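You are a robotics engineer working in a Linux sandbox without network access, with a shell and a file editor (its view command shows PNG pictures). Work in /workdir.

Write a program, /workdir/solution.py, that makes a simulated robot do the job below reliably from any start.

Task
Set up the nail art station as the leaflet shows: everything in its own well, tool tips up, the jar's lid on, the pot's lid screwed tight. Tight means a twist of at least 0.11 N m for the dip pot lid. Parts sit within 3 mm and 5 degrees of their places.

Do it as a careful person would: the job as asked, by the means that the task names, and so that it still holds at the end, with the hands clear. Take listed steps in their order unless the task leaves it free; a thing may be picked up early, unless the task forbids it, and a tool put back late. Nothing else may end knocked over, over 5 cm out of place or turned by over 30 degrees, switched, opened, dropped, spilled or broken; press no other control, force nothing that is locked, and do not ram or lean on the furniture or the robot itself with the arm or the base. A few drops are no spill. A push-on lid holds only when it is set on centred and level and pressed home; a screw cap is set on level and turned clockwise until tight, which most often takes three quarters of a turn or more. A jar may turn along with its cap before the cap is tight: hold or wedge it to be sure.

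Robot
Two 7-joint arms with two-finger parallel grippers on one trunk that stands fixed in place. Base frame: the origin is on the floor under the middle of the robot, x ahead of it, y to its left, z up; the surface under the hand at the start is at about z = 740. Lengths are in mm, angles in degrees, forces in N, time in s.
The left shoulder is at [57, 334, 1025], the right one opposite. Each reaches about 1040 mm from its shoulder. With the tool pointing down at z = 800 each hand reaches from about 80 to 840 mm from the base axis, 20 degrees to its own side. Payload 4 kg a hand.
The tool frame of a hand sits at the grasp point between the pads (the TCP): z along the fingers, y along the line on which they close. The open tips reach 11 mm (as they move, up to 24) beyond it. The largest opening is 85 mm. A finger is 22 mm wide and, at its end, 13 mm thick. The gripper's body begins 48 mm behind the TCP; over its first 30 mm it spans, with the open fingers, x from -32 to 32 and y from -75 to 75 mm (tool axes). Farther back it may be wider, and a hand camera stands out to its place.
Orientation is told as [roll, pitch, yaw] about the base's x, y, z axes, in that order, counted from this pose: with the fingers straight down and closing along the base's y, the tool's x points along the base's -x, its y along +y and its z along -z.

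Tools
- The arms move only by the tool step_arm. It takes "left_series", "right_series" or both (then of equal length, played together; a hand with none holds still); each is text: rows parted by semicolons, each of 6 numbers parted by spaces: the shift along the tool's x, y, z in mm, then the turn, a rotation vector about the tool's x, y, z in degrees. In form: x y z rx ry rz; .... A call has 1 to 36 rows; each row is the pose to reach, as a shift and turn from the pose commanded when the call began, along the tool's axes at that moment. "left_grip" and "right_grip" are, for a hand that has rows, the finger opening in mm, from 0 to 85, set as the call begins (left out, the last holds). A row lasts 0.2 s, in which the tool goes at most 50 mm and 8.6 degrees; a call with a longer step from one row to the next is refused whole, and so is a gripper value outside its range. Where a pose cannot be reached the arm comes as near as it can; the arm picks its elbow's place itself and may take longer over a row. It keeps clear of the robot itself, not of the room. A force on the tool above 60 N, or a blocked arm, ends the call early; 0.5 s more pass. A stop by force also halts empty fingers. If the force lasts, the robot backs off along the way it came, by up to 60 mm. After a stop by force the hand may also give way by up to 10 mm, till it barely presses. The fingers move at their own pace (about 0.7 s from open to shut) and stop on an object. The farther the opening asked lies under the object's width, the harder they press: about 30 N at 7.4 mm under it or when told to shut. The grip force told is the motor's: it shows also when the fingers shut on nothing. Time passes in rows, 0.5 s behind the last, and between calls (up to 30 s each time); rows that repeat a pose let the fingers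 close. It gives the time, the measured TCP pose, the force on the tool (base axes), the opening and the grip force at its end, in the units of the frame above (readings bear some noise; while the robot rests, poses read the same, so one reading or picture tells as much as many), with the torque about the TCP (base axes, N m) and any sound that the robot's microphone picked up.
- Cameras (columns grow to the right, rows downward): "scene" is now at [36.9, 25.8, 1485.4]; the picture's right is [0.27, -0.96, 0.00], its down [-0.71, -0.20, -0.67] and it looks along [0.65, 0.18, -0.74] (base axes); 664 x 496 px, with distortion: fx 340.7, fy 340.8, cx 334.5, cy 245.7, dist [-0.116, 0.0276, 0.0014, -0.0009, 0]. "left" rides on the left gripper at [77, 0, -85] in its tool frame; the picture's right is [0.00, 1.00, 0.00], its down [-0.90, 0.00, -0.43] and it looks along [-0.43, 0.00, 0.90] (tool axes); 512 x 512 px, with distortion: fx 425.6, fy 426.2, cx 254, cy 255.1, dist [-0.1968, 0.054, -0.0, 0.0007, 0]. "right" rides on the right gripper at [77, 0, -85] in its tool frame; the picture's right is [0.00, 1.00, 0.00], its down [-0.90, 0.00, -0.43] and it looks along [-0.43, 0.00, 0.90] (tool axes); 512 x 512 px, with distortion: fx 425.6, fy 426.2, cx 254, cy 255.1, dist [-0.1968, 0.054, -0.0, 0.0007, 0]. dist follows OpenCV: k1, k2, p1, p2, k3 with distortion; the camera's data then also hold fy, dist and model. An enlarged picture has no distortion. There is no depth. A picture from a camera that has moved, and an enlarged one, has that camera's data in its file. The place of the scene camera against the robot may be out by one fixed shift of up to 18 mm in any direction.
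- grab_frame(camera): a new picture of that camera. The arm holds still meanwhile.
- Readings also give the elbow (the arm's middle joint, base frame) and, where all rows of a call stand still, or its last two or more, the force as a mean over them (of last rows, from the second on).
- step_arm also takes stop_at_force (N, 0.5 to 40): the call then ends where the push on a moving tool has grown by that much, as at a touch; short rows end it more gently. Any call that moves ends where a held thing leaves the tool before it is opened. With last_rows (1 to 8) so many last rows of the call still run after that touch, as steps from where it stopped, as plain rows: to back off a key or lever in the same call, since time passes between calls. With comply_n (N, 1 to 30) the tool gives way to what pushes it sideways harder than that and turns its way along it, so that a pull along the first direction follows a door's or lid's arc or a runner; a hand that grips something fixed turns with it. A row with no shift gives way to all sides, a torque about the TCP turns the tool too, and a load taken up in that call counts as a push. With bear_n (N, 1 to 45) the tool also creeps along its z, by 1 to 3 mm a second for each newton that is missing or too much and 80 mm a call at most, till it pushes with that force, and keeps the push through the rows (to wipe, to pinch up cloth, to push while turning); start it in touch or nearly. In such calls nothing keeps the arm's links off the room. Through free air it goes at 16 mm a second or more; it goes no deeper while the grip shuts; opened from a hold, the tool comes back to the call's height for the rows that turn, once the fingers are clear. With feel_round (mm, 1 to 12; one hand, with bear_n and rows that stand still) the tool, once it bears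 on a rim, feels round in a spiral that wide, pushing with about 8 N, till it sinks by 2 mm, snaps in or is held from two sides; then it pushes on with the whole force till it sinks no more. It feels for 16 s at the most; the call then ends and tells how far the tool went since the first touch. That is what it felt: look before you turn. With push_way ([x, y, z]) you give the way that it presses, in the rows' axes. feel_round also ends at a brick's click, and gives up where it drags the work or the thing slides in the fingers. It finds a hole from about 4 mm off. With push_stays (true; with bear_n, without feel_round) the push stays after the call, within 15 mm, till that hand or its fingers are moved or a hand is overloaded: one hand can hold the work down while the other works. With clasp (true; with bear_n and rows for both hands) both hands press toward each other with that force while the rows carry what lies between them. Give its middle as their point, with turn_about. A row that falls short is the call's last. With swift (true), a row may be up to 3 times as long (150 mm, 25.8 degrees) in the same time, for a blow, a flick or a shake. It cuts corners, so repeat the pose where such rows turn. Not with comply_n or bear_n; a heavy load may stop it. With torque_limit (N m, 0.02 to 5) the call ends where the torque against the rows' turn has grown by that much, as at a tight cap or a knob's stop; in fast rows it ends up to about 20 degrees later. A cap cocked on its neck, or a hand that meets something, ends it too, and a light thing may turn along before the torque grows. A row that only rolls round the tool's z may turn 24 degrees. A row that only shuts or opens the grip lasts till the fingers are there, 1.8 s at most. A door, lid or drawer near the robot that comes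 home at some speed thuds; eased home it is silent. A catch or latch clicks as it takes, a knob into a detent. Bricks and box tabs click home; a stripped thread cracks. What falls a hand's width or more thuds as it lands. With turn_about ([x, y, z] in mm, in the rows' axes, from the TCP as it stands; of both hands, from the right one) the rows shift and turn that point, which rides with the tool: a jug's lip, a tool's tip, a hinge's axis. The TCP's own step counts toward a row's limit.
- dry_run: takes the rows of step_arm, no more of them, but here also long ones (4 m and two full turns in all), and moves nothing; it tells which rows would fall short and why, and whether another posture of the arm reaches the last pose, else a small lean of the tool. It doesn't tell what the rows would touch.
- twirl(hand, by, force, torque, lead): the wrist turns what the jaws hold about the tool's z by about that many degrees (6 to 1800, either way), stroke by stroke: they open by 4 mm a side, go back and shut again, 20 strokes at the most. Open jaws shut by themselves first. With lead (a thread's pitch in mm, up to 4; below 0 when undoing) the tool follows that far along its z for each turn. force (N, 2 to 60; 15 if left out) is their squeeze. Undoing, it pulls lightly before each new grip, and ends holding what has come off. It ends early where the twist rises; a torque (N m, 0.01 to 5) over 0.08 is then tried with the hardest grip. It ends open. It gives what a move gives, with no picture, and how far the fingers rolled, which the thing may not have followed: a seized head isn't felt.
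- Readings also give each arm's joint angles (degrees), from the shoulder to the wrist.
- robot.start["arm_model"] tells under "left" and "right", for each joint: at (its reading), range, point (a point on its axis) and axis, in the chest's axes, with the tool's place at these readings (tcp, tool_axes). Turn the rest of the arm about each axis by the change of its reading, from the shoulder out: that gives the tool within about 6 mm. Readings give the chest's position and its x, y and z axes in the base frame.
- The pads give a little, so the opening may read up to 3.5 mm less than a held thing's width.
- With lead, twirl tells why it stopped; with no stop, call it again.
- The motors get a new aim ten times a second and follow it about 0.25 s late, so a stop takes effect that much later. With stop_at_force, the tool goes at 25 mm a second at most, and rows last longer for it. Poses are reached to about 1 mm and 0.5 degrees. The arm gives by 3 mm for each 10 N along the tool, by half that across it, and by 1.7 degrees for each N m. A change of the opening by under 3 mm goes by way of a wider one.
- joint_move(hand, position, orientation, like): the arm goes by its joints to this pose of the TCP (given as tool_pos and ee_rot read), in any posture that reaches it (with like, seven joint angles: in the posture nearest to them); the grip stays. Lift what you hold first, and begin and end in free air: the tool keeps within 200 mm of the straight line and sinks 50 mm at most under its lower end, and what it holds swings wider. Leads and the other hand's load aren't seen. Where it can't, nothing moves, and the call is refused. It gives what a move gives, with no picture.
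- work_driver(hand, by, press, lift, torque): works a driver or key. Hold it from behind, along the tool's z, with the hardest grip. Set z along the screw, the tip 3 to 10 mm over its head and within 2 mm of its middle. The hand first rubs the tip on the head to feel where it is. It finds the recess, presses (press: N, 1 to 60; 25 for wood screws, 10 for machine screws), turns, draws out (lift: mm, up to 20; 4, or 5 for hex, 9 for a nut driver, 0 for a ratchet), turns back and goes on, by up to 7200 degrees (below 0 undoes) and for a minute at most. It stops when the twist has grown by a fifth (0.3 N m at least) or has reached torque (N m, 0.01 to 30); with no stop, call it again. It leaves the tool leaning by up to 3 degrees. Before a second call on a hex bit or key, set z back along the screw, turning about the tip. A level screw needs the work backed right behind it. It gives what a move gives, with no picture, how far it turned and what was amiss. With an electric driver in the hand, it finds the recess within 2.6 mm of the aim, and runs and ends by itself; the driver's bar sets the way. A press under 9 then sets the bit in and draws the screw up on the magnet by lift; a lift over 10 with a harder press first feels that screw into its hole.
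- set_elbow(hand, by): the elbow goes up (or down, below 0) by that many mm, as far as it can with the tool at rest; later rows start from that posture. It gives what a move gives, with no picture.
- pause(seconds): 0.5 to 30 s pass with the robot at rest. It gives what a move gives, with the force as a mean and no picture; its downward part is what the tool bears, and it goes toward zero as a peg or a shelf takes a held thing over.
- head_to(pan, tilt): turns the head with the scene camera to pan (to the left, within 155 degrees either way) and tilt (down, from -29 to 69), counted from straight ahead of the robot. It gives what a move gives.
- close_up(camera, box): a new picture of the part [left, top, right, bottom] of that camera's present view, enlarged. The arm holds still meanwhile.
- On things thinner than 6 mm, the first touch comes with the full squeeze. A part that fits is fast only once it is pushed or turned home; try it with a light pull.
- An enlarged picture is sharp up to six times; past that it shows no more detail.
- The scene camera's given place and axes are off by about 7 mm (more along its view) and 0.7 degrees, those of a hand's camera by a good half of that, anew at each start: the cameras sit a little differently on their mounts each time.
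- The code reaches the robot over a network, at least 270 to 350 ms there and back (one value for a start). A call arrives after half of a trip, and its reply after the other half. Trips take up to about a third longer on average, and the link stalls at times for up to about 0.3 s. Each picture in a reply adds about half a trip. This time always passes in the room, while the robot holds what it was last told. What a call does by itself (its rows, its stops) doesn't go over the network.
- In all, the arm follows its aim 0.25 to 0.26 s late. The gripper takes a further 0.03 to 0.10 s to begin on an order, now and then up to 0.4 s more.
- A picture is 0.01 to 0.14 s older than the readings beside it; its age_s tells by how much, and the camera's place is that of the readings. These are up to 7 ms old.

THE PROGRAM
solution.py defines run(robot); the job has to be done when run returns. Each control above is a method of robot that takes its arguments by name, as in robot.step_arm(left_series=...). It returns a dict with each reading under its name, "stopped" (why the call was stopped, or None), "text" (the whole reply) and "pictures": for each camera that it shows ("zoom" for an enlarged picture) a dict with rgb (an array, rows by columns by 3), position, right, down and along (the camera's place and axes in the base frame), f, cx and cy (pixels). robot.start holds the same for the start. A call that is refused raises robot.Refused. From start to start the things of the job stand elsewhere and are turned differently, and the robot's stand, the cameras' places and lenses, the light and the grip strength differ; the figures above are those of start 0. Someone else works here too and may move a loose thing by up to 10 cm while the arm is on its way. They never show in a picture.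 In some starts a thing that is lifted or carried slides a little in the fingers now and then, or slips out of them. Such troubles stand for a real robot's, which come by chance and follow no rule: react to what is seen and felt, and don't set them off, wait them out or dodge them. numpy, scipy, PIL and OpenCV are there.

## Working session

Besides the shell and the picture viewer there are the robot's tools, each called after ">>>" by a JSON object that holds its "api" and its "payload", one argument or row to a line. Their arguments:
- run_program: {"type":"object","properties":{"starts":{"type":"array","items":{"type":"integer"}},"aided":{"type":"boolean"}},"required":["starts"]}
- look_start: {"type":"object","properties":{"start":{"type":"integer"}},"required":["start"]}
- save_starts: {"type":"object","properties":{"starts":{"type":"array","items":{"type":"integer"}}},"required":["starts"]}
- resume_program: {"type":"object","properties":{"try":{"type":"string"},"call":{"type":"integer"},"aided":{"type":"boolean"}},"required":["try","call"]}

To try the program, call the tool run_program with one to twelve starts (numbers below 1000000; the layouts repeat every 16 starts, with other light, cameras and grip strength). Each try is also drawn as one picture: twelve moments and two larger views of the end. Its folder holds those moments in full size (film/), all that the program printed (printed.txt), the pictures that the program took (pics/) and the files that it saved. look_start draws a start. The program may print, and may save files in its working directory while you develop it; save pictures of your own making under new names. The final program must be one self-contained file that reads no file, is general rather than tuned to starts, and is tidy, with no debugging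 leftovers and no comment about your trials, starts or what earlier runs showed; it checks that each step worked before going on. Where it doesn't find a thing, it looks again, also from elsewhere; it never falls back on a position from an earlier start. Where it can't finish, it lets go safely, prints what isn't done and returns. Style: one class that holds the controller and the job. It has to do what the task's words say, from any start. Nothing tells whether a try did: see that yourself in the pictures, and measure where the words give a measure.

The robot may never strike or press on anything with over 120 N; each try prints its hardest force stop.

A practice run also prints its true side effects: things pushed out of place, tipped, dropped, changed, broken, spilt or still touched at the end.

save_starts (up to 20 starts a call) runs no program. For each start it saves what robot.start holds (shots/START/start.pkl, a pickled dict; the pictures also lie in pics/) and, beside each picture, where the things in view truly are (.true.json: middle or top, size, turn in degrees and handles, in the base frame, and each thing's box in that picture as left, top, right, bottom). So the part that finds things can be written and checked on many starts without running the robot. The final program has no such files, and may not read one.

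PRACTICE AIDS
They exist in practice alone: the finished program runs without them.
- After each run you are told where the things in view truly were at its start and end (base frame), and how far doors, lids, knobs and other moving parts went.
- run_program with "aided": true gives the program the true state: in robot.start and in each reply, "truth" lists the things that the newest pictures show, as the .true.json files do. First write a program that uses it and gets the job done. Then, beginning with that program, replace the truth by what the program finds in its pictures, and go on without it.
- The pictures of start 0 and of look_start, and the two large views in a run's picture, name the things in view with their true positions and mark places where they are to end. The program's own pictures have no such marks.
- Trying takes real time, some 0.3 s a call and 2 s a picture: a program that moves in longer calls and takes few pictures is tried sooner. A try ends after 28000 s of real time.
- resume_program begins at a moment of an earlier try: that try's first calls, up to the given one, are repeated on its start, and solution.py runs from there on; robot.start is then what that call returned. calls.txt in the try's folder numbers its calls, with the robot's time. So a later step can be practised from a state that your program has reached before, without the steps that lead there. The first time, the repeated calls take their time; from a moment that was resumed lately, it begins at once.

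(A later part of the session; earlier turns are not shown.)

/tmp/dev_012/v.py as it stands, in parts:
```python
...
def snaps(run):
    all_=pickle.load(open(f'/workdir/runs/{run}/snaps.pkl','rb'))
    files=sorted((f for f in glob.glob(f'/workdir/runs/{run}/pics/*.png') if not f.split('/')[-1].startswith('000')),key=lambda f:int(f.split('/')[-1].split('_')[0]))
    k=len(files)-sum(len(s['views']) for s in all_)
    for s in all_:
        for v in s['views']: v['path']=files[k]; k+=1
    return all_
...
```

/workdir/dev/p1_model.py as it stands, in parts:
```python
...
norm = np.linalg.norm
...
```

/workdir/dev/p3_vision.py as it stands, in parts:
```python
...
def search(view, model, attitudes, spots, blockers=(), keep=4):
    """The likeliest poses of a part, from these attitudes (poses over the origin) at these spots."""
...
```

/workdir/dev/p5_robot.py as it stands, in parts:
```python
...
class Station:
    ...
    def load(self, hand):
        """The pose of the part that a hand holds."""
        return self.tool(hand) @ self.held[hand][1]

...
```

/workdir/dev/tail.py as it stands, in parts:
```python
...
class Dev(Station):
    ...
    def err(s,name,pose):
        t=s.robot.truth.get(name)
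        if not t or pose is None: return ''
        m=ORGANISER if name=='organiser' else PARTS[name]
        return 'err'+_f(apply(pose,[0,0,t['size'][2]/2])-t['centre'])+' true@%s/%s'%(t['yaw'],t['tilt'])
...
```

>>> {"api": "run_program", "payload": {
  "starts": [0,1,4,5,7,11,13,15],
  "aided": true
}}

```text
start 0: the program ran to its end; ended at 4518 s after 1140 calls; force stops 0; side effects: st ball on the floor; st flat on the floor; picture: runs/013_start0/film.png
truly, at the start (base frame, mm): desk organiser middle [557.0, 99.0, 757.0], turned -100.0 degrees; amber polish bottle middle [722.0, -94.0, 778.0], turned -38.0 degrees; ivory polish bottle middle [535.0, -231.0, 778.0], turned 176.0 degrees; jade polish bottle middle [463.0, -186.0, 778.0], turned -52.0 degrees; cocoa polish bottle middle [477.0, -115.0, 778.0], turned 53.0 degrees; mixing saucer middle [598.0, -145.0, 749.0], turned 79.0 degrees; dip pot middle [745.0, 239.0, 772.0], turned 168.0 degrees; wipes jar middle [694.0, 526.0, 769.0], turned 154.0 degrees; wipes jar lid middle [743.0, 114.0, 755.0], turned -135.0 degrees; marbling tool middle [618.0, 350.0, 758.0], turned -98.0 degrees; striping brush middle [615.0, 310.0, 758.0], turned -98.0 degrees; flat brush middle [622.0, 390.0, 758.0], turned -98.0 degrees; dip pot lid middle [704.0, -207.0, 747.0], turned 166.0 degrees; brush rest middle [606.0, 352.0, 749.0], turned -98.0 degrees; pleated filter middle [598.0, -415.0, 750.0], turned -94.0 degrees; teal mailer right inner wall middle [543.0, 554.0, 741.0], turned to -0.0 degrees (shut 90.0, open 0.0)
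truly, at the end (base frame, mm): desk organiser middle [556.0, 99.0, 757.0], turned -101.0 degrees; amber polish bottle middle [582.0, 225.0, 789.0], turned 150.0 degrees; ivory polish bottle middle [527.0, 170.0, 794.0], turned 170.0 degrees; jade polish bottle middle [517.0, 119.0, 794.0], turned -11.0 degrees; cocoa polish bottle middle [448.0, -100.0, 778.0], turned -1.0 degrees; mixing saucer middle [497.0, 0.0, 776.0], turned 109.0 degrees; dip pot middle [617.0, 198.0, 784.0], turned 79.0 degrees; wipes jar middle [602.0, 123.0, 783.0], turned 121.0 degrees; wipes jar lid middle [729.0, 80.0, 755.0], turned -179.0 degrees; marbling tool middle [363.0, 17.0, 4.0], turned -118.0 degrees; striping brush middle [586.0, 12.0, 816.0], turned 126.0 degrees; dip pot lid middle [632.0, -239.0, 747.0], turned 168.0 degrees; wrist rest middle [483.0, -470.0, 757.0], turned -92.0 degrees; teal mailer right front ear middle [465.0, 624.0, 741.0], turned to -0.0 degrees (shut 90.0, open 0.0); teal mailer right inner wall middle [543.0, 554.0, 741.0], turned to -0.0 degrees (shut 90.0, open 0.0); teal mailer right wall top middle [543.0, 585.0, 741.0], turned to -0.0 degrees (shut 90.0, open 0.0)
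truly, parts that move: teal mailer right inner wall turns from 90 (shut) to 0 (open) degrees: -0 at the start, -0 to -0 on the way, -0 at the end; teal mailer right front ear turns from 90 (shut) to 0 (open) degrees: -0 at the start, -0 to -0 on the way, -0 at the end; teal mailer right wall top turns from 90 (shut) to 0 (open) degrees: -0 at the start, -0 to -0 on the way, -0 at the end; teal mailer right lid wing turns from 90 (shut) to 0 (open) degrees: 0 at the start, 0 to 0 on the way, 0 at the end; teal mailer right back ear turns from 90 (shut) to 0 (open) degrees: 0 at the start, 0 to 0 on the way, 0 at the end
210 jar lid it is not where it was
not done: ['jar lid', 'pot lid', 'cocoa', 'amber', 'flat brush', 'marbling tool']

start 1: the program ran to its end; ended at 4128 s after 1604 calls; force stops 0; side effects: none; picture: runs/013_start1/film.png
truly, at the start (base frame, mm): desk organiser middle [459.0, 51.0, 757.0], turned -85.0 degrees; amber polish bottle middle [448.0, -176.0, 778.0], turned -53.0 degrees; ivory polish bottle middle [623.0, -73.0, 778.0], turned 147.0 degrees; jade polish bottle middle [334.0, -141.0, 778.0], turned -125.0 degrees; cocoa polish bottle middle [631.0, -165.0, 778.0], turned 76.0 degrees; mixing saucer middle [582.0, -281.0, 749.0], turned 25.0 degrees; dip pot middle [626.0, 231.0, 772.0], turned 42.0 degrees; wipes jar middle [347.0, 449.0, 769.0], turned -177.0 degrees; wipes jar lid middle [559.0, 383.0, 755.0], turned 81.0 degrees; marbling tool middle [442.0, 321.0, 758.0], turned -74.0 degrees; striping brush middle [456.0, 283.0, 758.0], turned -74.0 degrees; flat brush middle [429.0, 359.0, 758.0], turned -74.0 degrees; dip pot lid middle [378.0, -253.0, 747.0], turned 118.0 degrees; brush rest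 middle [430.0, 318.0, 749.0], turned -74.0 degrees; teal mailer right inner wall middle [443.0, 505.0, 741.0], turned to -0.0 degrees (shut 90.0, open 0.0); station leaflet middle [847.0, 157.0, 873.0], turned -84.0 degrees
truly, at the end (base frame, mm): desk organiser middle [460.0, 51.0, 757.0], turned -85.0 degrees; amber polish bottle middle [432.0, 268.0, 765.0], turned 31.0 degrees; ivory polish bottle middle [412.0, 111.0, 794.0], turned 96.0 degrees; jade polish bottle middle [463.0, 44.0, 788.0], turned -20.0 degrees; cocoa polish bottle middle [444.0, 10.0, 785.0], turned 100.0 degrees; mixing saucer middle [431.0, -59.0, 776.0], turned -84.0 degrees; dip pot middle [490.0, 164.0, 784.0], turned -85.0 degrees; wipes jar middle [497.0, 87.0, 783.0], turned 130.0 degrees; wipes jar lid middle [629.0, 21.0, 755.0], turned 105.0 degrees; marbling tool middle [442.0, 323.0, 758.0], turned -74.0 degrees; striping brush middle [456.0, 277.0, 755.0], turned -46.0 degrees; flat brush middle [467.0, 63.0, 778.0], turned 72.0 degrees; dip pot lid middle [530.0, -161.0, 747.0], turned 145.0 degrees; teal mailer right outer wall middle [443.0, 565.0, 741.0], turned to -0.0 degrees (shut 90.0, open 0.0); teal mailer right wall top middle [443.0, 535.0, 741.0], turned to -0.0 degrees (shut 90.0, open 0.0); wrist rest middle [383.0, -520.0, 757.0], turned -92.0 degrees
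truly, parts that move: teal mailer right inner wall turns from 90 (shut) to 0 (open) degrees: -0 at the start, -0 to -0 on the way, -0 at the end; teal mailer right outer wall turns from 90 (shut) to 0 (open) degrees: -0 at the start, -0 to -0 on the way, -0 at the end; teal mailer right wall top turns from 90 (shut) to 0 (open) degrees: -0 at the start, -0 to -0 on the way, -0 at the end; teal mailer right front ear turns from 90 (shut) to 0 (open) degrees: -0 at the start, -0 to -0 on the way, -0 at the end; teal mailer right back ear turns from 90 (shut) to 0 (open) degrees: 0 at the start, 0 to 0 on the way, 0 at the end
261 jar lid it did not go in
not done: ['jar lid', 'pot lid', 'cocoa', 'jade', 'amber', 'flat brush', 'striping brush', 'marbling tool']

start 4: the program ran to its end; ended at 3531 s after 809 calls; force stops 0; side effects: st jade on the floor; picture: runs/013_start4/film.png
truly, at the start (base frame, mm): desk organiser middle [443.0, 171.0, 757.0], turned -91.0 degrees; amber polish bottle middle [534.0, -34.0, 778.0], turned -23.0 degrees; ivory polish bottle middle [591.0, 233.0, 778.0], turned -29.0 degrees; jade polish bottle middle [490.0, -189.0, 778.0], turned 67.0 degrees; cocoa polish bottle middle [361.0, -179.0, 778.0], turned 176.0 degrees; mixing saucer middle [574.0, -146.0, 749.0], turned 36.0 degrees; dip pot middle [547.0, 513.0, 772.0], turned 9.0 degrees; wipes jar middle [697.0, 423.0, 769.0], turned 165.0 degrees; wipes jar lid middle [591.0, 45.0, 755.0], turned 27.0 degrees; marbling tool middle [505.0, 407.0, 758.0], turned -73.0 degrees; striping brush middle [520.0, 369.0, 758.0], turned -73.0 degrees; flat brush middle [492.0, 445.0, 758.0], turned -73.0 degrees; dip pot lid middle [611.0, 166.0, 747.0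], turned 162.0 degrees; brush rest middle [494.0, 403.0, 749.0], turned -73.0 degrees; teal mailer right inner wall middle [443.0, 605.0, 741.0], turned to -0.0 degrees (shut 90.0, open 0.0); teal mailer right wall top middle [443.0, 635.0, 741.0], turned to -0.0 degrees (shut 90.0, open 0.0)
truly, at the end (base frame, mm): desk organiser middle [443.0, 171.0, 757.0], turned -91.0 degrees; amber polish bottle middle [404.0, 290.0, 794.0], turned 4.0 degrees; ivory polish bottle middle [675.0, 223.0, 754.0], turned -160.0 degrees; jade polish bottle middle [329.0, 400.0, 14.0], turned 113.0 degrees; cocoa polish bottle middle [400.0, 131.0, 794.0], turned -112.0 degrees; mixing saucer middle [433.0, 7.0, 768.0], turned -36.0 degrees; dip pot middle [485.0, 279.0, 784.0], turned -91.0 degrees; wipes jar middle [554.0, 189.0, 766.0], turned -170.0 degrees; wipes jar lid middle [591.0, 45.0, 755.0], turned 27.0 degrees; marbling tool middle [457.0, 75.0, 778.0], turned 139.0 degrees; striping brush middle [486.0, 90.0, 816.0], turned 70.0 degrees; flat brush middle [485.0, 50.0, 811.0], turned -39.0 degrees; dip pot lid middle [478.0, 280.0, 823.0], turned 74.0 degrees; dust collector case middle [433.0, -670.0, 780.0], turned -90.0 degrees; teal mailer right inner wall middle [443.0, 605.0, 741.0], turned to -0.0 degrees (shut 90.0, open 0.0); pleated filter middle [498.0, -480.0, 750.0], turned -85.0 degrees
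truly, parts that move: teal mailer right inner wall turns from 90 (shut) to 0 (open) degrees: -0 at the start, -0 to -0 on the way, -0 at the end; teal mailer right wall top turns from 90 (shut) to 0 (open) degrees: -0 at the start, -0 to -0 on the way, -0 at the end; teal mailer right outer wall turns from 90 (shut) to 0 (open) degrees: -0 at the start, -0 to -0 on the way, -0 at the end; teal mailer right lid wing turns from 90 (shut) to 0 (open) degrees: 0 at the start, 0 to 0 on the way, 0 at the end
46 jar no hand can get hold of it
52 jar no hand can get hold of it
58 jar no hand can get hold of it
not done: ['jar', 'jar lid', 'pot lid', 'saucer', 'jade', 'ivory', 'marbling tool']

start 5: the program ran to its end; ended at 3671 s after 1457 calls; force stops 0; side effects: st amber was dropped, not set down; st cocoa was dropped, not set down; st jade was dropped, not set down; picture: runs/013_start5/film.png
truly, at the start (base frame, mm): desk organiser middle [382.0, -7.0, 757.0], turned -82.0 degrees; amber polish bottle middle [372.0, -246.0, 778.0], turned 5.0 degrees; ivory polish bottle middle [459.0, -223.0, 778.0], turned -91.0 degrees; jade polish bottle middle [383.0, -309.0, 778.0], turned 145.0 degrees; cocoa polish bottle middle [551.0, -95.0, 778.0], turned 157.0 degrees; mixing saucer middle [535.0, -171.0, 749.0], turned 105.0 degrees; dip pot middle [355.0, 418.0, 772.0], turned -51.0 degrees; wipes jar middle [525.0, 417.0, 769.0], turned 57.0 degrees; wipes jar lid middle [716.0, 223.0, 755.0], turned 53.0 degrees; marbling tool middle [452.0, 284.0, 758.0], turned -121.0 degrees; striping brush middle [434.0, 249.0, 758.0], turned -121.0 degrees; flat brush middle [471.0, 320.0, 758.0], turned -121.0 degrees; dip pot lid middle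 [555.0, 39.0, 747.0], turned -154.0 degrees; brush rest middle [442.0, 291.0, 749.0], turned -121.0 degrees; teal mailer right inner wall middle [393.0, 505.0, 741.0], turned to -0.0 degrees (shut 90.0, open 0.0); teal mailer right wall top middle [393.0, 535.0, 741.0], turned to -0.0 degrees (shut 90.0, open 0.0)
truly, at the end (base frame, mm): desk organiser middle [350.0, 26.0, 757.0], turned -81.0 degrees; amber polish bottle middle [291.0, 137.0, 794.0], turned 104.0 degrees; ivory polish bottle middle [345.0, -44.0, 793.0], turned -114.0 degrees; jade polish bottle middle [494.0, 97.0, 778.0], turned -119.0 degrees; cocoa polish bottle middle [314.0, -19.0, 794.0], turned -28.0 degrees; mixing saucer middle [327.0, -85.0, 776.0], turned -100.0 degrees; dip pot middle [374.0, 142.0, 784.0], turned 98.0 degrees; wipes jar middle [384.0, 65.0, 783.0], turned 42.0 degrees; wipes jar lid middle [330.0, 46.0, 789.0], turned 113.0 degrees; marbling tool middle [400.0, -6.0, 813.0], turned -97.0 degrees; striping brush middle [415.0, -24.0, 778.0], turned -110.0 degrees; flat brush middle [447.0, -52.0, 744.0], turned 9.0 degrees; dip pot lid middle [510.0, 0.0, 747.0], turned -105.0 degrees; pleated filter middle [448.0, -580.0, 750.0], turned -85.0 degrees; teal mailer right back ear middle [471.0, 574.0, 741.0], turned to 0.0 degrees (shut 90.0, open 0.0); teal mailer right outer wall middle [393.0, 565.0, 741.0], turned to -0.0 degrees (shut 90.0, open 0.0)
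truly, parts that move: teal mailer right inner wall turns from 90 (shut) to 0 (open) degrees: -0 at the start, -0 to -0 on the way, -0 at the end; teal mailer right wall top turns from 90 (shut) to 0 (open) degrees: -0 at the start, -0 to -0 on the way, -0 at the end; teal mailer right back ear turns from 90 (shut) to 0 (open) degrees: 0 at the start, 0 to 0 on the way, 0 at the end; teal mailer right outer wall turns from 90 (shut) to 0 (open) degrees: -0 at the start, -0 to -0 on the way, -0 at the end; teal mailer right lid wing turns from 90 (shut) to 0 (open) degrees: 0 at the start, 0 to 0 on the way, 0 at the end
265 jar lid the jar lid does not sit in its place
not done: ['jar lid', 'pot lid', 'jade', 'ivory', 'flat brush', 'striping brush']

start 7: the program ran to its end; ended at 2475 s after 706 calls; force stops 0; side effects: st jade on the floor; picture: runs/013_start7/film.png
truly, at the start (base frame, mm): desk organiser middle [439.0, 12.0, 757.0], turned -92.0 degrees; amber polish bottle middle [450.0, -282.0, 778.0], turned 170.0 degrees; ivory polish bottle middle [453.0, -194.0, 778.0], turned 138.0 degrees; jade polish bottle middle [335.0, -182.0, 778.0], turned 85.0 degrees; cocoa polish bottle middle [649.0, -160.0, 778.0], turned 26.0 degrees; mixing saucer middle [597.0, -16.0, 749.0], turned -110.0 degrees; dip pot middle [628.0, 311.0, 772.0], turned 13.0 degrees; wipes jar middle [585.0, 438.0, 769.0], turned 137.0 degrees; wipes jar lid middle [330.0, 241.0, 755.0], turned -110.0 degrees; marbling tool middle [494.0, 270.0, 758.0], turned -64.0 degrees; striping brush middle [514.0, 236.0, 758.0], turned -64.0 degrees; flat brush middle [475.0, 306.0, 758.0], turned -64.0 degrees; dip pot lid middle [350.0, -257.0, 747.0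], turned -97.0 degrees; brush rest middle [483.0, 265.0, 749.0], turned -64.0 degrees; pleated filter middle [498.0, -465.0, 750.0], turned -94.0 degrees; teal mailer right inner wall middle [443.0, 505.0, 741.0], turned to -0.0 degrees (shut 90.0, open 0.0)
truly, at the end (base frame, mm): desk organiser middle [439.0, 12.0, 757.0], turned -92.0 degrees; amber polish bottle middle [403.0, 132.0, 794.0], turned -112.0 degrees; ivory polish bottle middle [415.0, 43.0, 812.0], turned 173.0 degrees; jade polish bottle middle [438.0, 244.0, 14.0], turned 75.0 degrees; cocoa polish bottle middle [396.0, -26.0, 794.0], turned 96.0 degrees; mixing saucer middle [395.0, -94.0, 776.0], turned -92.0 degrees; dip pot middle [567.0, 301.0, 765.0], turned 35.0 degrees; wipes jar middle [481.0, 42.0, 783.0], turned 103.0 degrees; wipes jar lid middle [481.0, 43.0, 820.0], turned -150.0 degrees; marbling tool middle [483.0, 272.0, 758.0], turned -51.0 degrees; striping brush middle [534.0, 255.0, 758.0], turned -84.0 degrees; flat brush middle [493.0, 173.0, 744.0], turned 96.0 degrees; dip pot lid middle [350.0, -257.0, 747.0], turned -97.0 degrees; wrist rest middle [383.0, -520.0, 757.0], turned -92.0 degrees; pleated filter middle [498.0, -580.0, 750.0], turned -85.0 degrees; teal mailer right outer wall middle [443.0, 565.0, 741.0], turned to -0.0 degrees (shut 90.0, open 0.0)
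truly, parts that move: teal mailer right inner wall turns from 90 (shut) to 0 (open) degrees: -0 at the start, -0 to -0 on the way, -0 at the end; teal mailer right outer wall turns from 90 (shut) to 0 (open) degrees: -0 at the start, -0 to -0 on the way, -0 at the end; teal mailer right wall top turns from 90 (shut) to 0 (open) degrees: -0 at the start, -0 to -0 on the way, -0 at the end; teal mailer right lid wing turns from 90 (shut) to 0 (open) degrees: 0 at the start, 0 to 0 on the way, 0 at the end; teal mailer right back ear turns from 90 (shut) to 0 (open) degrees: 0 at the start, 0 to 0 on the way, 0 at the end
77 pot no hand can get hold of it
83 pot no hand can get hold of it
not done: ['pot', 'pot lid', 'jade', 'ivory', 'flat brush', 'striping brush', 'marbling tool']

start 11: the program ran to its end; ended at 1990 s after 571 calls; force stops 0; side effects: st jade is still touched; picture: runs/013_start11/film.png
truly, at the start (base frame, mm): desk organiser middle [488.0, -45.0, 757.0], turned -91.0 degrees; amber polish bottle middle [369.0, -193.0, 778.0], turned -173.0 degrees; ivory polish bottle middle [533.0, -431.0, 778.0], turned 168.0 degrees; jade polish bottle middle [421.0, -370.0, 778.0], turned 178.0 degrees; cocoa polish bottle middle [364.0, 15.0, 778.0], turned -90.0 degrees; mixing saucer middle [552.0, -309.0, 749.0], turned -48.0 degrees; dip pot middle [662.0, 151.0, 772.0], turned 51.0 degrees; wipes jar middle [616.0, 235.0, 769.0], turned 159.0 degrees; wipes jar lid middle [632.0, -204.0, 755.0], turned 127.0 degrees; marbling tool middle [473.0, 252.0, 758.0], turned -110.0 degrees; striping brush middle [462.0, 213.0, 758.0], turned -110.0 degrees; flat brush middle [485.0, 290.0, 758.0], turned -110.0 degrees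; dip pot lid middle [464.0, -277.0, 747.0], turned 1.0 degrees; brush rest middle [462.0, 256.0, 749.0], turned -110.0 degrees; station leaflet middle [839.0, -69.0, 873.0], turned -88.0 degrees; teal mailer right inner wall middle [493.0, 405.0, 741.0], turned to -0.0 degrees (shut 90.0, open 0.0)
truly, at the end (base frame, mm): desk organiser middle [488.0, -45.0, 757.0], turned -91.0 degrees; amber polish bottle middle [369.0, -193.0, 778.0], turned -173.0 degrees; ivory polish bottle middle [533.0, -431.0, 778.0], turned 168.0 degrees; jade polish bottle middle [391.0, 133.0, 871.0], turned -119.0 degrees; cocoa polish bottle middle [447.0, -15.0, 786.0], turned 166.0 degrees; mixing saucer middle [446.0, -152.0, 776.0], turned -133.0 degrees; dip pot middle [649.0, 0.0, 772.0], turned 0.0 degrees; wipes jar middle [529.0, -13.0, 783.0], turned -1.0 degrees; wipes jar lid middle [529.0, -13.0, 820.0], turned 35.0 degrees; marbling tool middle [473.0, 252.0, 758.0], turned -110.0 degrees; striping brush middle [462.0, 213.0, 758.0], turned -110.0 degrees; flat brush middle [485.0, 290.0, 758.0], turned -110.0 degrees; dip pot lid middle [464.0, -277.0, 747.0], turned 1.0 degrees; brush rest middle [462.0, 256.0, 749.0], turned -110.0 degrees; teal mailer middle [493.0, 580.0, 741.0], turned -90.0 degrees; teal mailer front wall middle [414.0, 580.0, 741.0], turned to 0.0 degrees (shut 90.0, open 0.0)
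truly, parts that move: teal mailer right inner wall turns from 90 (shut) to 0 (open) degrees: -0 at the start, -0 to -0 on the way, -0 at the end; teal mailer front wall turns from 90 (shut) to 0 (open) degrees: 0 at the start, 0 to 0 on the way, 0 at the end; teal mailer right front ear turns from 90 (shut) to 0 (open) degrees: -0 at the start, -0 to -0 on the way, -0 at the end; teal mailer right wall top turns from 90 (shut) to 0 (open) degrees: -0 at the start, -0 to -0 on the way, -0 at the end
132 pot the arm fell short
137 pot the arm fell short
): s.note('SETBACK',*a,str(e),'@'+'<'.join(f.name for f in traceback.extract_tb(e.__traceback__)[:0:-1]))
                       ~~~~~~^^^^^^^^^^^^^^^^^^^^^^^^^^^^^^^^^^^^^^^^^^^^^^^^^^^^^^^^^^^^^^^^^^^^^^^^^^^^^^^^^^^^^^^^^^^^^^^^
  File "solution.py", line 1654, in note
    if s.sb>s.limit: raise RuntimeError('too many')
                     ^^^^^^^^^^^^^^^^^^^^^^^^^^^^^^
RuntimeError: too many

start 13: the program ran to its end; ended at 3203 s after 843 calls; force stops 0; side effects: none; picture: runs/013_start13/film.png
truly, at the start (base frame, mm): desk organiser middle [536.0, -87.0, 757.0], turned -92.0 degrees; amber polish bottle middle [488.0, -282.0, 778.0], turned 4.0 degrees; ivory polish bottle middle [706.0, -403.0, 778.0], turned 74.0 degrees; jade polish bottle middle [636.0, -398.0, 778.0], turned -111.0 degrees; cocoa polish bottle middle [487.0, -350.0, 778.0], turned 59.0 degrees; mixing saucer middle [679.0, -206.0, 749.0], turned 118.0 degrees; dip pot middle [662.0, 290.0, 772.0], turned 85.0 degrees; wipes jar middle [714.0, 98.0, 769.0], turned 90.0 degrees; wipes jar lid middle [730.0, -14.0, 755.0], turned 54.0 degrees; marbling tool middle [588.0, 193.0, 758.0], turned -94.0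 degrees; striping brush middle [589.0, 153.0, 758.0], turned -94.0 degrees; flat brush middle [590.0, 233.0, 758.0], turned -94.0 degrees; dip pot lid middle [704.0, -102.0, 747.0], turned 113.0 degrees; brush rest middle [576.0, 194.0, 749.0], turned -94.0 degrees; teal mailer right inner wall middle [543.0, 404.0, 741.0], turned to -0.0 degrees (shut 90.0, open 0.0); teal mailer right wall top middle [543.0, 435.0, 741.0], turned to -0.0 degrees (shut 90.0, open 0.0)
truly, at the end (base frame, mm): desk organiser middle [536.0, -87.0, 757.0], turned -92.0 degrees; amber polish bottle middle [498.0, 31.0, 794.0], turned 75.0 degrees; ivory polish bottle middle [496.0, -21.0, 794.0], turned 85.0 degrees; jade polish bottle middle [524.0, -256.0, 754.0], turned -94.0 degrees; cocoa polish bottle middle [713.0, -78.0, 754.0], turned -53.0 degrees; mixing saucer middle [493.0, -193.0, 776.0], turned -89.0 degrees; dip pot middle [449.0, 140.0, 772.0], turned -76.0 degrees; wipes jar middle [714.0, 98.0, 769.0], turned 90.0 degrees; wipes jar lid middle [730.0, -14.0, 755.0], turned 54.0 degrees; marbling tool middle [615.0, -156.0, 778.0], turned 24.0 degrees; striping brush middle [442.0, 268.0, 744.0], turned 60.0 degrees; flat brush middle [577.0, -208.0, 811.0], turned 91.0 degrees; dip pot lid middle [449.0, 140.0, 807.0], turned -127.0 degrees; wrist rest middle [483.0, -620.0, 757.0], turned -92.0 degrees; teal mailer front wall middle [464.0, 580.0, 741.0], turned to 0.0 degrees (shut 90.0, open 0.0); teal mailer middle [543.0, 580.0, 741.0], turned -90.0 degrees
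truly, parts that move: teal mailer right inner wall turns from 90 (shut) to 0 (open) degrees: -0 at the start, -0 to -0 on the way, -0 at the end; teal mailer right wall top turns from 90 (shut) to 0 (open) degrees: -0 at the start, -0 to -0 on the way, -0 at the end; teal mailer front wall turns from 90 (shut) to 0 (open) degrees: 0 at the start, 0 to 0 on the way, 0 at the end; teal mailer right front ear turns from 90 (shut) to 0 (open) degrees: -0 at the start, -0 to -0 on the way, -0 at the end; teal mailer right lid wing turns from 90 (shut) to 0 (open) degrees: 0 at the start, 0 to 0 on the way, 0 at the end
30 jar it is not where it was
53 jar it was not found
76 jar it was not found
99 jar it was not found
not done: ['jar', 'jar lid', 'pot lid', 'saucer', 'cocoa', 'jade', 'striping brush', 'marbling tool']

start 15: the program ran to its end; ended at 3516 s after 1273 calls; force stops 0; side effects: st cocoa broken; picture: runs/013_start15/film.png
truly, at the start (base frame, mm): desk organiser middle [508.0, -1.0, 757.0], turned -94.0 degrees; amber polish bottle middle [690.0, -89.0, 778.0], turned -85.0 degrees; ivory polish bottle middle [529.0, -218.0, 778.0], turned 102.0 degrees; jade polish bottle middle [542.0, -361.0, 778.0], turned 149.0 degrees; cocoa polish bottle middle [371.0, 41.0, 778.0], turned -107.0 degrees; mixing saucer middle [617.0, -271.0, 749.0], turned -124.0 degrees; dip pot middle [624.0, 238.0, 772.0], turned 35.0 degrees; wipes jar middle [643.0, 325.0, 769.0], turned -36.0 degrees; wipes jar lid middle [679.0, -4.0, 755.0], turned 8.0 degrees; marbling tool middle [472.0, 248.0, 758.0], turned -98.0 degrees; striping brush middle [469.0, 208.0, 758.0], turned -98.0 degrees; flat brush middle [476.0, 288.0, 758.0],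 turned -98.0 degrees; dip pot lid middle [411.0, -224.0, 747.0], turned 134.0 degrees; brush rest middle [460.0, 250.0, 749.0], turned -98.0 degrees; teal mailer right inner wall middle [493.0, 454.0, 741.0], turned to -0.0 degrees (shut 90.0, open 0.0); teal mailer right wall top middle [493.0, 485.0, 741.0], turned to -0.0 degrees (shut 90.0, open 0.0)
truly, at the end (base frame, mm): desk organiser middle [508.0, -1.0, 757.0], turned -94.0 degrees; amber polish bottle middle [475.0, 119.0, 794.0], turned -72.0 degrees; ivory polish bottle middle [470.0, 66.0, 794.0], turned 179.0 degrees; jade polish bottle middle [485.0, 28.0, 785.0], turned 127.0 degrees; cocoa polish bottle middle [5912.0, -4434.0, -59968.0], turned 70.0 degrees; mixing saucer middle [463.0, -103.0, 780.0], turned -133.0 degrees; dip pot middle [556.0, 106.0, 784.0], turned 84.0 degrees; wipes jar middle [551.0, 28.0, 783.0], turned -135.0 degrees; wipes jar lid middle [551.0, 28.0, 820.0], turned 53.0 degrees; marbling tool middle [550.0, -44.0, 813.0], turned 27.0 degrees; striping brush middle [474.0, 209.0, 759.0], turned -107.0 degrees; flat brush middle [476.0, 288.0, 758.0], turned -98.0 degrees; dip pot lid middle [431.0, -220.0, 747.0], turned -46.0 degrees; wrist rest middle [433.0, -570.0, 757.0], turned -92.0 degrees; teal mailer right outer wall middle [493.0, 515.0, 741.0], turned to -0.0 degrees (shut 90.0, open 0.0); teal mailer right front ear middle [415.0, 524.0, 741.0], turned to -0.0 degrees (shut 90.0, open 0.0)
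truly, parts that move: teal mailer right inner wall turns from 90 (shut) to 0 (open) degrees: -0 at the start, -0 to -0 on the way, -0 at the end; teal mailer right wall top turns from 90 (shut) to 0 (open) degrees: -0 at the start, -0 to -0 on the way, -0 at the end; teal mailer right outer wall turns from 90 (shut) to 0 (open) degrees: -0 at the start, -0 to -0 on the way, -0 at the end; teal mailer right front ear turns from 90 (shut) to 0 (open) degrees: -0 at the start, -0 to -0 on the way, -0 at the end; teal mailer right lid wing turns from 90 (shut) to 0 (open) degrees: 0 at the start, 0 to 0 on the way, 0 at the end
not done: ['pot lid', 'saucer', 'cocoa', 'jade', 'flat brush', 'striping brush']
```

```bash
cd /workdir; cat > dev/drops.py <<'E'
import sys,pickle,re,glob,numpy as np
for d in sorted(glob.glob('/workdir/runs/%s_start*'%sys.argv[1])):
    S=pickle.load(open(d+'/snaps.pkl','rb')); L=[l for l in open(d+'/trace.txt') if not l.startswith('   .')]
    print(d[-11:])
    for i,l in enumerate(L):
        m=re.match(r'(\d+) t\S+ r\S+ DROP (.*?) \[(.*?)\]',l)
        if not m: continue
        n,name,p=int(m[1]),m[2],np.array(eval(m[3]))
        ss=[s for s in S if s['n']>n][:3]
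        t=ss[-1]['truth'][name] if ss else None
        r=next((x for x in L[i:] if ' round '+name in x),'')
        ok=re.search(r'(True|False)',r); er=re.search(r'err(\[.*?\])',r); tl=re.search(r'/([\d.]+) err',r)
        nxt=[re.sub(r'@.*','',x.split('SETBACK '+name)[1]).strip().replace('it ','')[:16] for x in L[i+2:] if 'SETBACK '+name+' ' in x and not (name in('jar','pot') and 'SETBACK '+name+' lid' in x)]
        print('  %4d %-8s'%(n,name[:8]),'z%d t%d d%d'%(t['centre'][2],t['tilt'],np.linalg.norm(t['centre'][:2]-p[:2])) if t else '',ok and ok[1][0],'e%.0f/%s'%(np.linalg.norm(eval(er[1])),tl[1][:-2] if tl else 0) if er else '',';'.join(dict.fromkeys(nxt)))
E
python3 dev/drops.py 013
```

```text
/013_start0
    40 jar      z792 t54 d18 T e2/125 
   109 pot      z765 t90 d57 T e2/90 
   197 jar lid  z827 t0 d12 F  is not where was;the fingers did ;the arm fell sho
   361 saucer   z781 t11 d3 T e1/175 cannot be seen w
   432 cocoa    z793 t77 d29 F  was not found
   586 jade     z778 t0 d40 T e1/0 
   647 ivory    z812 t0 d2 T e0/0 
   686 amber    z789 t102 d57 F  was not found
   833 flat bru z4 t90 d1102 F  was not found
   946 striping z766 t111 d75 T e2/112 the fingers met 
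  1020 marbling z4 t90 d140 F  was not found
/013_start1
    41 jar      z792 t47 d29 T e1/131 
   110 pot      z806 t0 d8 T e0/0 
   149 jar lid  z758 t8 d10 F  did not go in
   613 pot lid  z747 t0 d0 T e1/176 did not go in
  1023 saucer   z776 t0 d4 T e2/175 no hand can get 
  1075 cocoa    z786 t91 d38 F  is not where was;was not found
  1196 jade     z788 t97 d58 T e0/96 the fingers met 
  1252 ivory    z756 t100 d62 T e1/100 
  1327 amber    z764 t86 d134 F  was not found
  1460 flat bru z778 t90 d34 T e31/91 no hand can get 
013_start11
    40 jar      z766 t90 d72 T e1/90 
   103 pot      z794 t60 d22 T e1/59 the arm fell sho
   155 jar lid  z755 t140 d34 T e2/142 
   218 saucer   z776 t0 d5 T e2/174 no hand can get ;is not where was
   276 cocoa    z786 t95 d39 F  was not found
   411 jade     z754 t97 d58 T e1/95 the arm fell sho
013_start13
   132 pot      z789 t57 d9 T e1/57 slipped out of t
   200 pot lid  z747 t180 d45 T e2/173 the pot was not 
   316 saucer   z776 t0 d9 T e1/13 is not where was;was not found
   386 cocoa    z754 t97 d283 F  was not found
   512 jade     z754 t97 d54 T e2/96 no hand can get 
   546 ivory    z754 t97 d69 T e1/97 
   627 amber    z812 t0 d3 T e1/0 slipped out of t
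   678 flat bru z778 t90 d70 T e1/89 
   737 striping z778 t90 d79 T e2/91 no hand can get 
   799 marbling z778 t90 d96 F  no hand can get ;the fingers met 
013_start15
    41 jar      z769 t0 d3 F  
    89 pot      z765 t90 d61 T e1/91 
   184 jar lid  z755 t140 d112 T e7/136 
   273 pot lid  z781 t0 d0 T e1/177 did not go in
   650 saucer   z764 t43 d1 T e2/136 the fingers did ;is not where was;slipped out of t
   734 cocoa    z-59968 t34 d7016 F  was not found
   882 jade     z785 t90 d34 T e1/89 no hand can get 
   922 ivory    z754 t97 d88 T e1/96 no hand can get 
  1098 amber    z812 t0 d6 T e1/0 
  1216 marbling z778 t90 d74 T e3/89 is not where was
/013_start4
    40 jar      z766 t90 d48 T e1/90 no hand can get 
    76 pot      z789 t60 d34 T e0/59 
   141 pot lid  z747 t180 d72 T e5/161 no hand can get ;did not screw do
   212 saucer   z768 t63 d10 F  is not where was;was not found
   309 cocoa    z754 t97 d69 T e1/96 
   377 jade     z14 t97 d206 F  was not found
   612 amber    z812 t0 d11 T e0/0 
   659 flat bru z778 t90 d66 T e1/89 no hand can get 
   724 striping z778 t90 d78 T e3/90 
   783 marbling z778 t90 d83 T e2/89 no hand can get 
/013_start5
    42 jar      z776 t60 d45 T e1/118 
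   117 pot      z765 t90 d48 T e1/89 
   185 jar lid  z755 t140 d63 T e2/142 the jar lid does;is not where was;was not found
   307 pot lid  z747 t0 d7 T e2/175 did not go in
   655 saucer   z749 t0 d5 T e3/175 cannot be seen w
   724 cocoa    z754 t97 d65 T e1/94 
   784 jade     z754 t97 d64 T e1/95 did not go in
  1141 ivory    z793 t84 d58 T e1/83 no hand can get ;was not found
  1256 amber    z757 t93 d68 T e0/92 
  1320 flat bru z744 t90 d131 T e1/88 no hand can get 
  1357 striping z816 t90 d50 T e1/90 no hand can get 
  1407 marbling z786 t83 d59 T e1/84 the fingers met 
/013_start7
    38 jar      z803 t0 d3 T e1/0 
    71 pot      z765 t90 d48 T e1/89 no hand can get 
   107 jar lid  z755 t0 d6 F  
   157 saucer   z783 t0 d4 T e0/0 
   195 cocoa    z754 t97 d89 T e1/94 
   271 jade     z14 t97 d387 F  was not found
   408 ivory    z812 t0 d9 F  is not where was;was not found
   519 amber    z789 t98 d93 T e1/98 
   586 flat bru z744 t90 d82 T e2/90 no hand can get 
```

```bash
cd /workdir; ls; ls dev; wc -l dev/*.py
```

```text
dev
pics
runs
shots
solution.py
start0
__pycache__
a.png
b.png
build.sh
cam0.py
clean.sh
drop.py
drops.py
ed.py
fitshape.py
lib0.py
list.py
m0.png
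m1.png
m2.png
m3.png
mont.py
obs.pkl
p1_model.py
p2_parts.py
p3_vision.py
p4_hand.py
p5_robot.py
show.py
t1.py
t10.py
t11.py
t12.py
t13.py
t14.py
t15.py
t16.py
t17.py
t2.py
t3.py
t4.py
t5.py
t6.py
t7.py
t8.py
t9.py
tail.py
v.py
    36 dev/cam0.py
    36 dev/drop.py
    14 dev/drops.py
     9 dev/ed.py
    41 dev/fitshape.py
    51 dev/lib0.py
     9 dev/list.py
    14 dev/mont.py
   132 dev/p1_model.py
    70 dev/p2_parts.py
   461 dev/p3_vision.py
    92 dev/p4_hand.py
   857 dev/p5_robot.py
    19 dev/show.py
     8 dev/t1.py
     9 dev/t10.py
    20 dev/t11.py
    18 dev/t12.py
    15 dev/t13.py
    14 dev/t14.py
    14 dev/t15.py
    27 dev/t16.py
    13 dev/t17.py
    56 dev/t2.py
    25 dev/t3.py
    21 dev/t4.py
    14 dev/t5.py
    12 dev/t6.py
    21 dev/t7.py
    20 dev/t8.py
    22 dev/t9.py
    82 dev/tail.py
    42 dev/v.py
  2294 total
```

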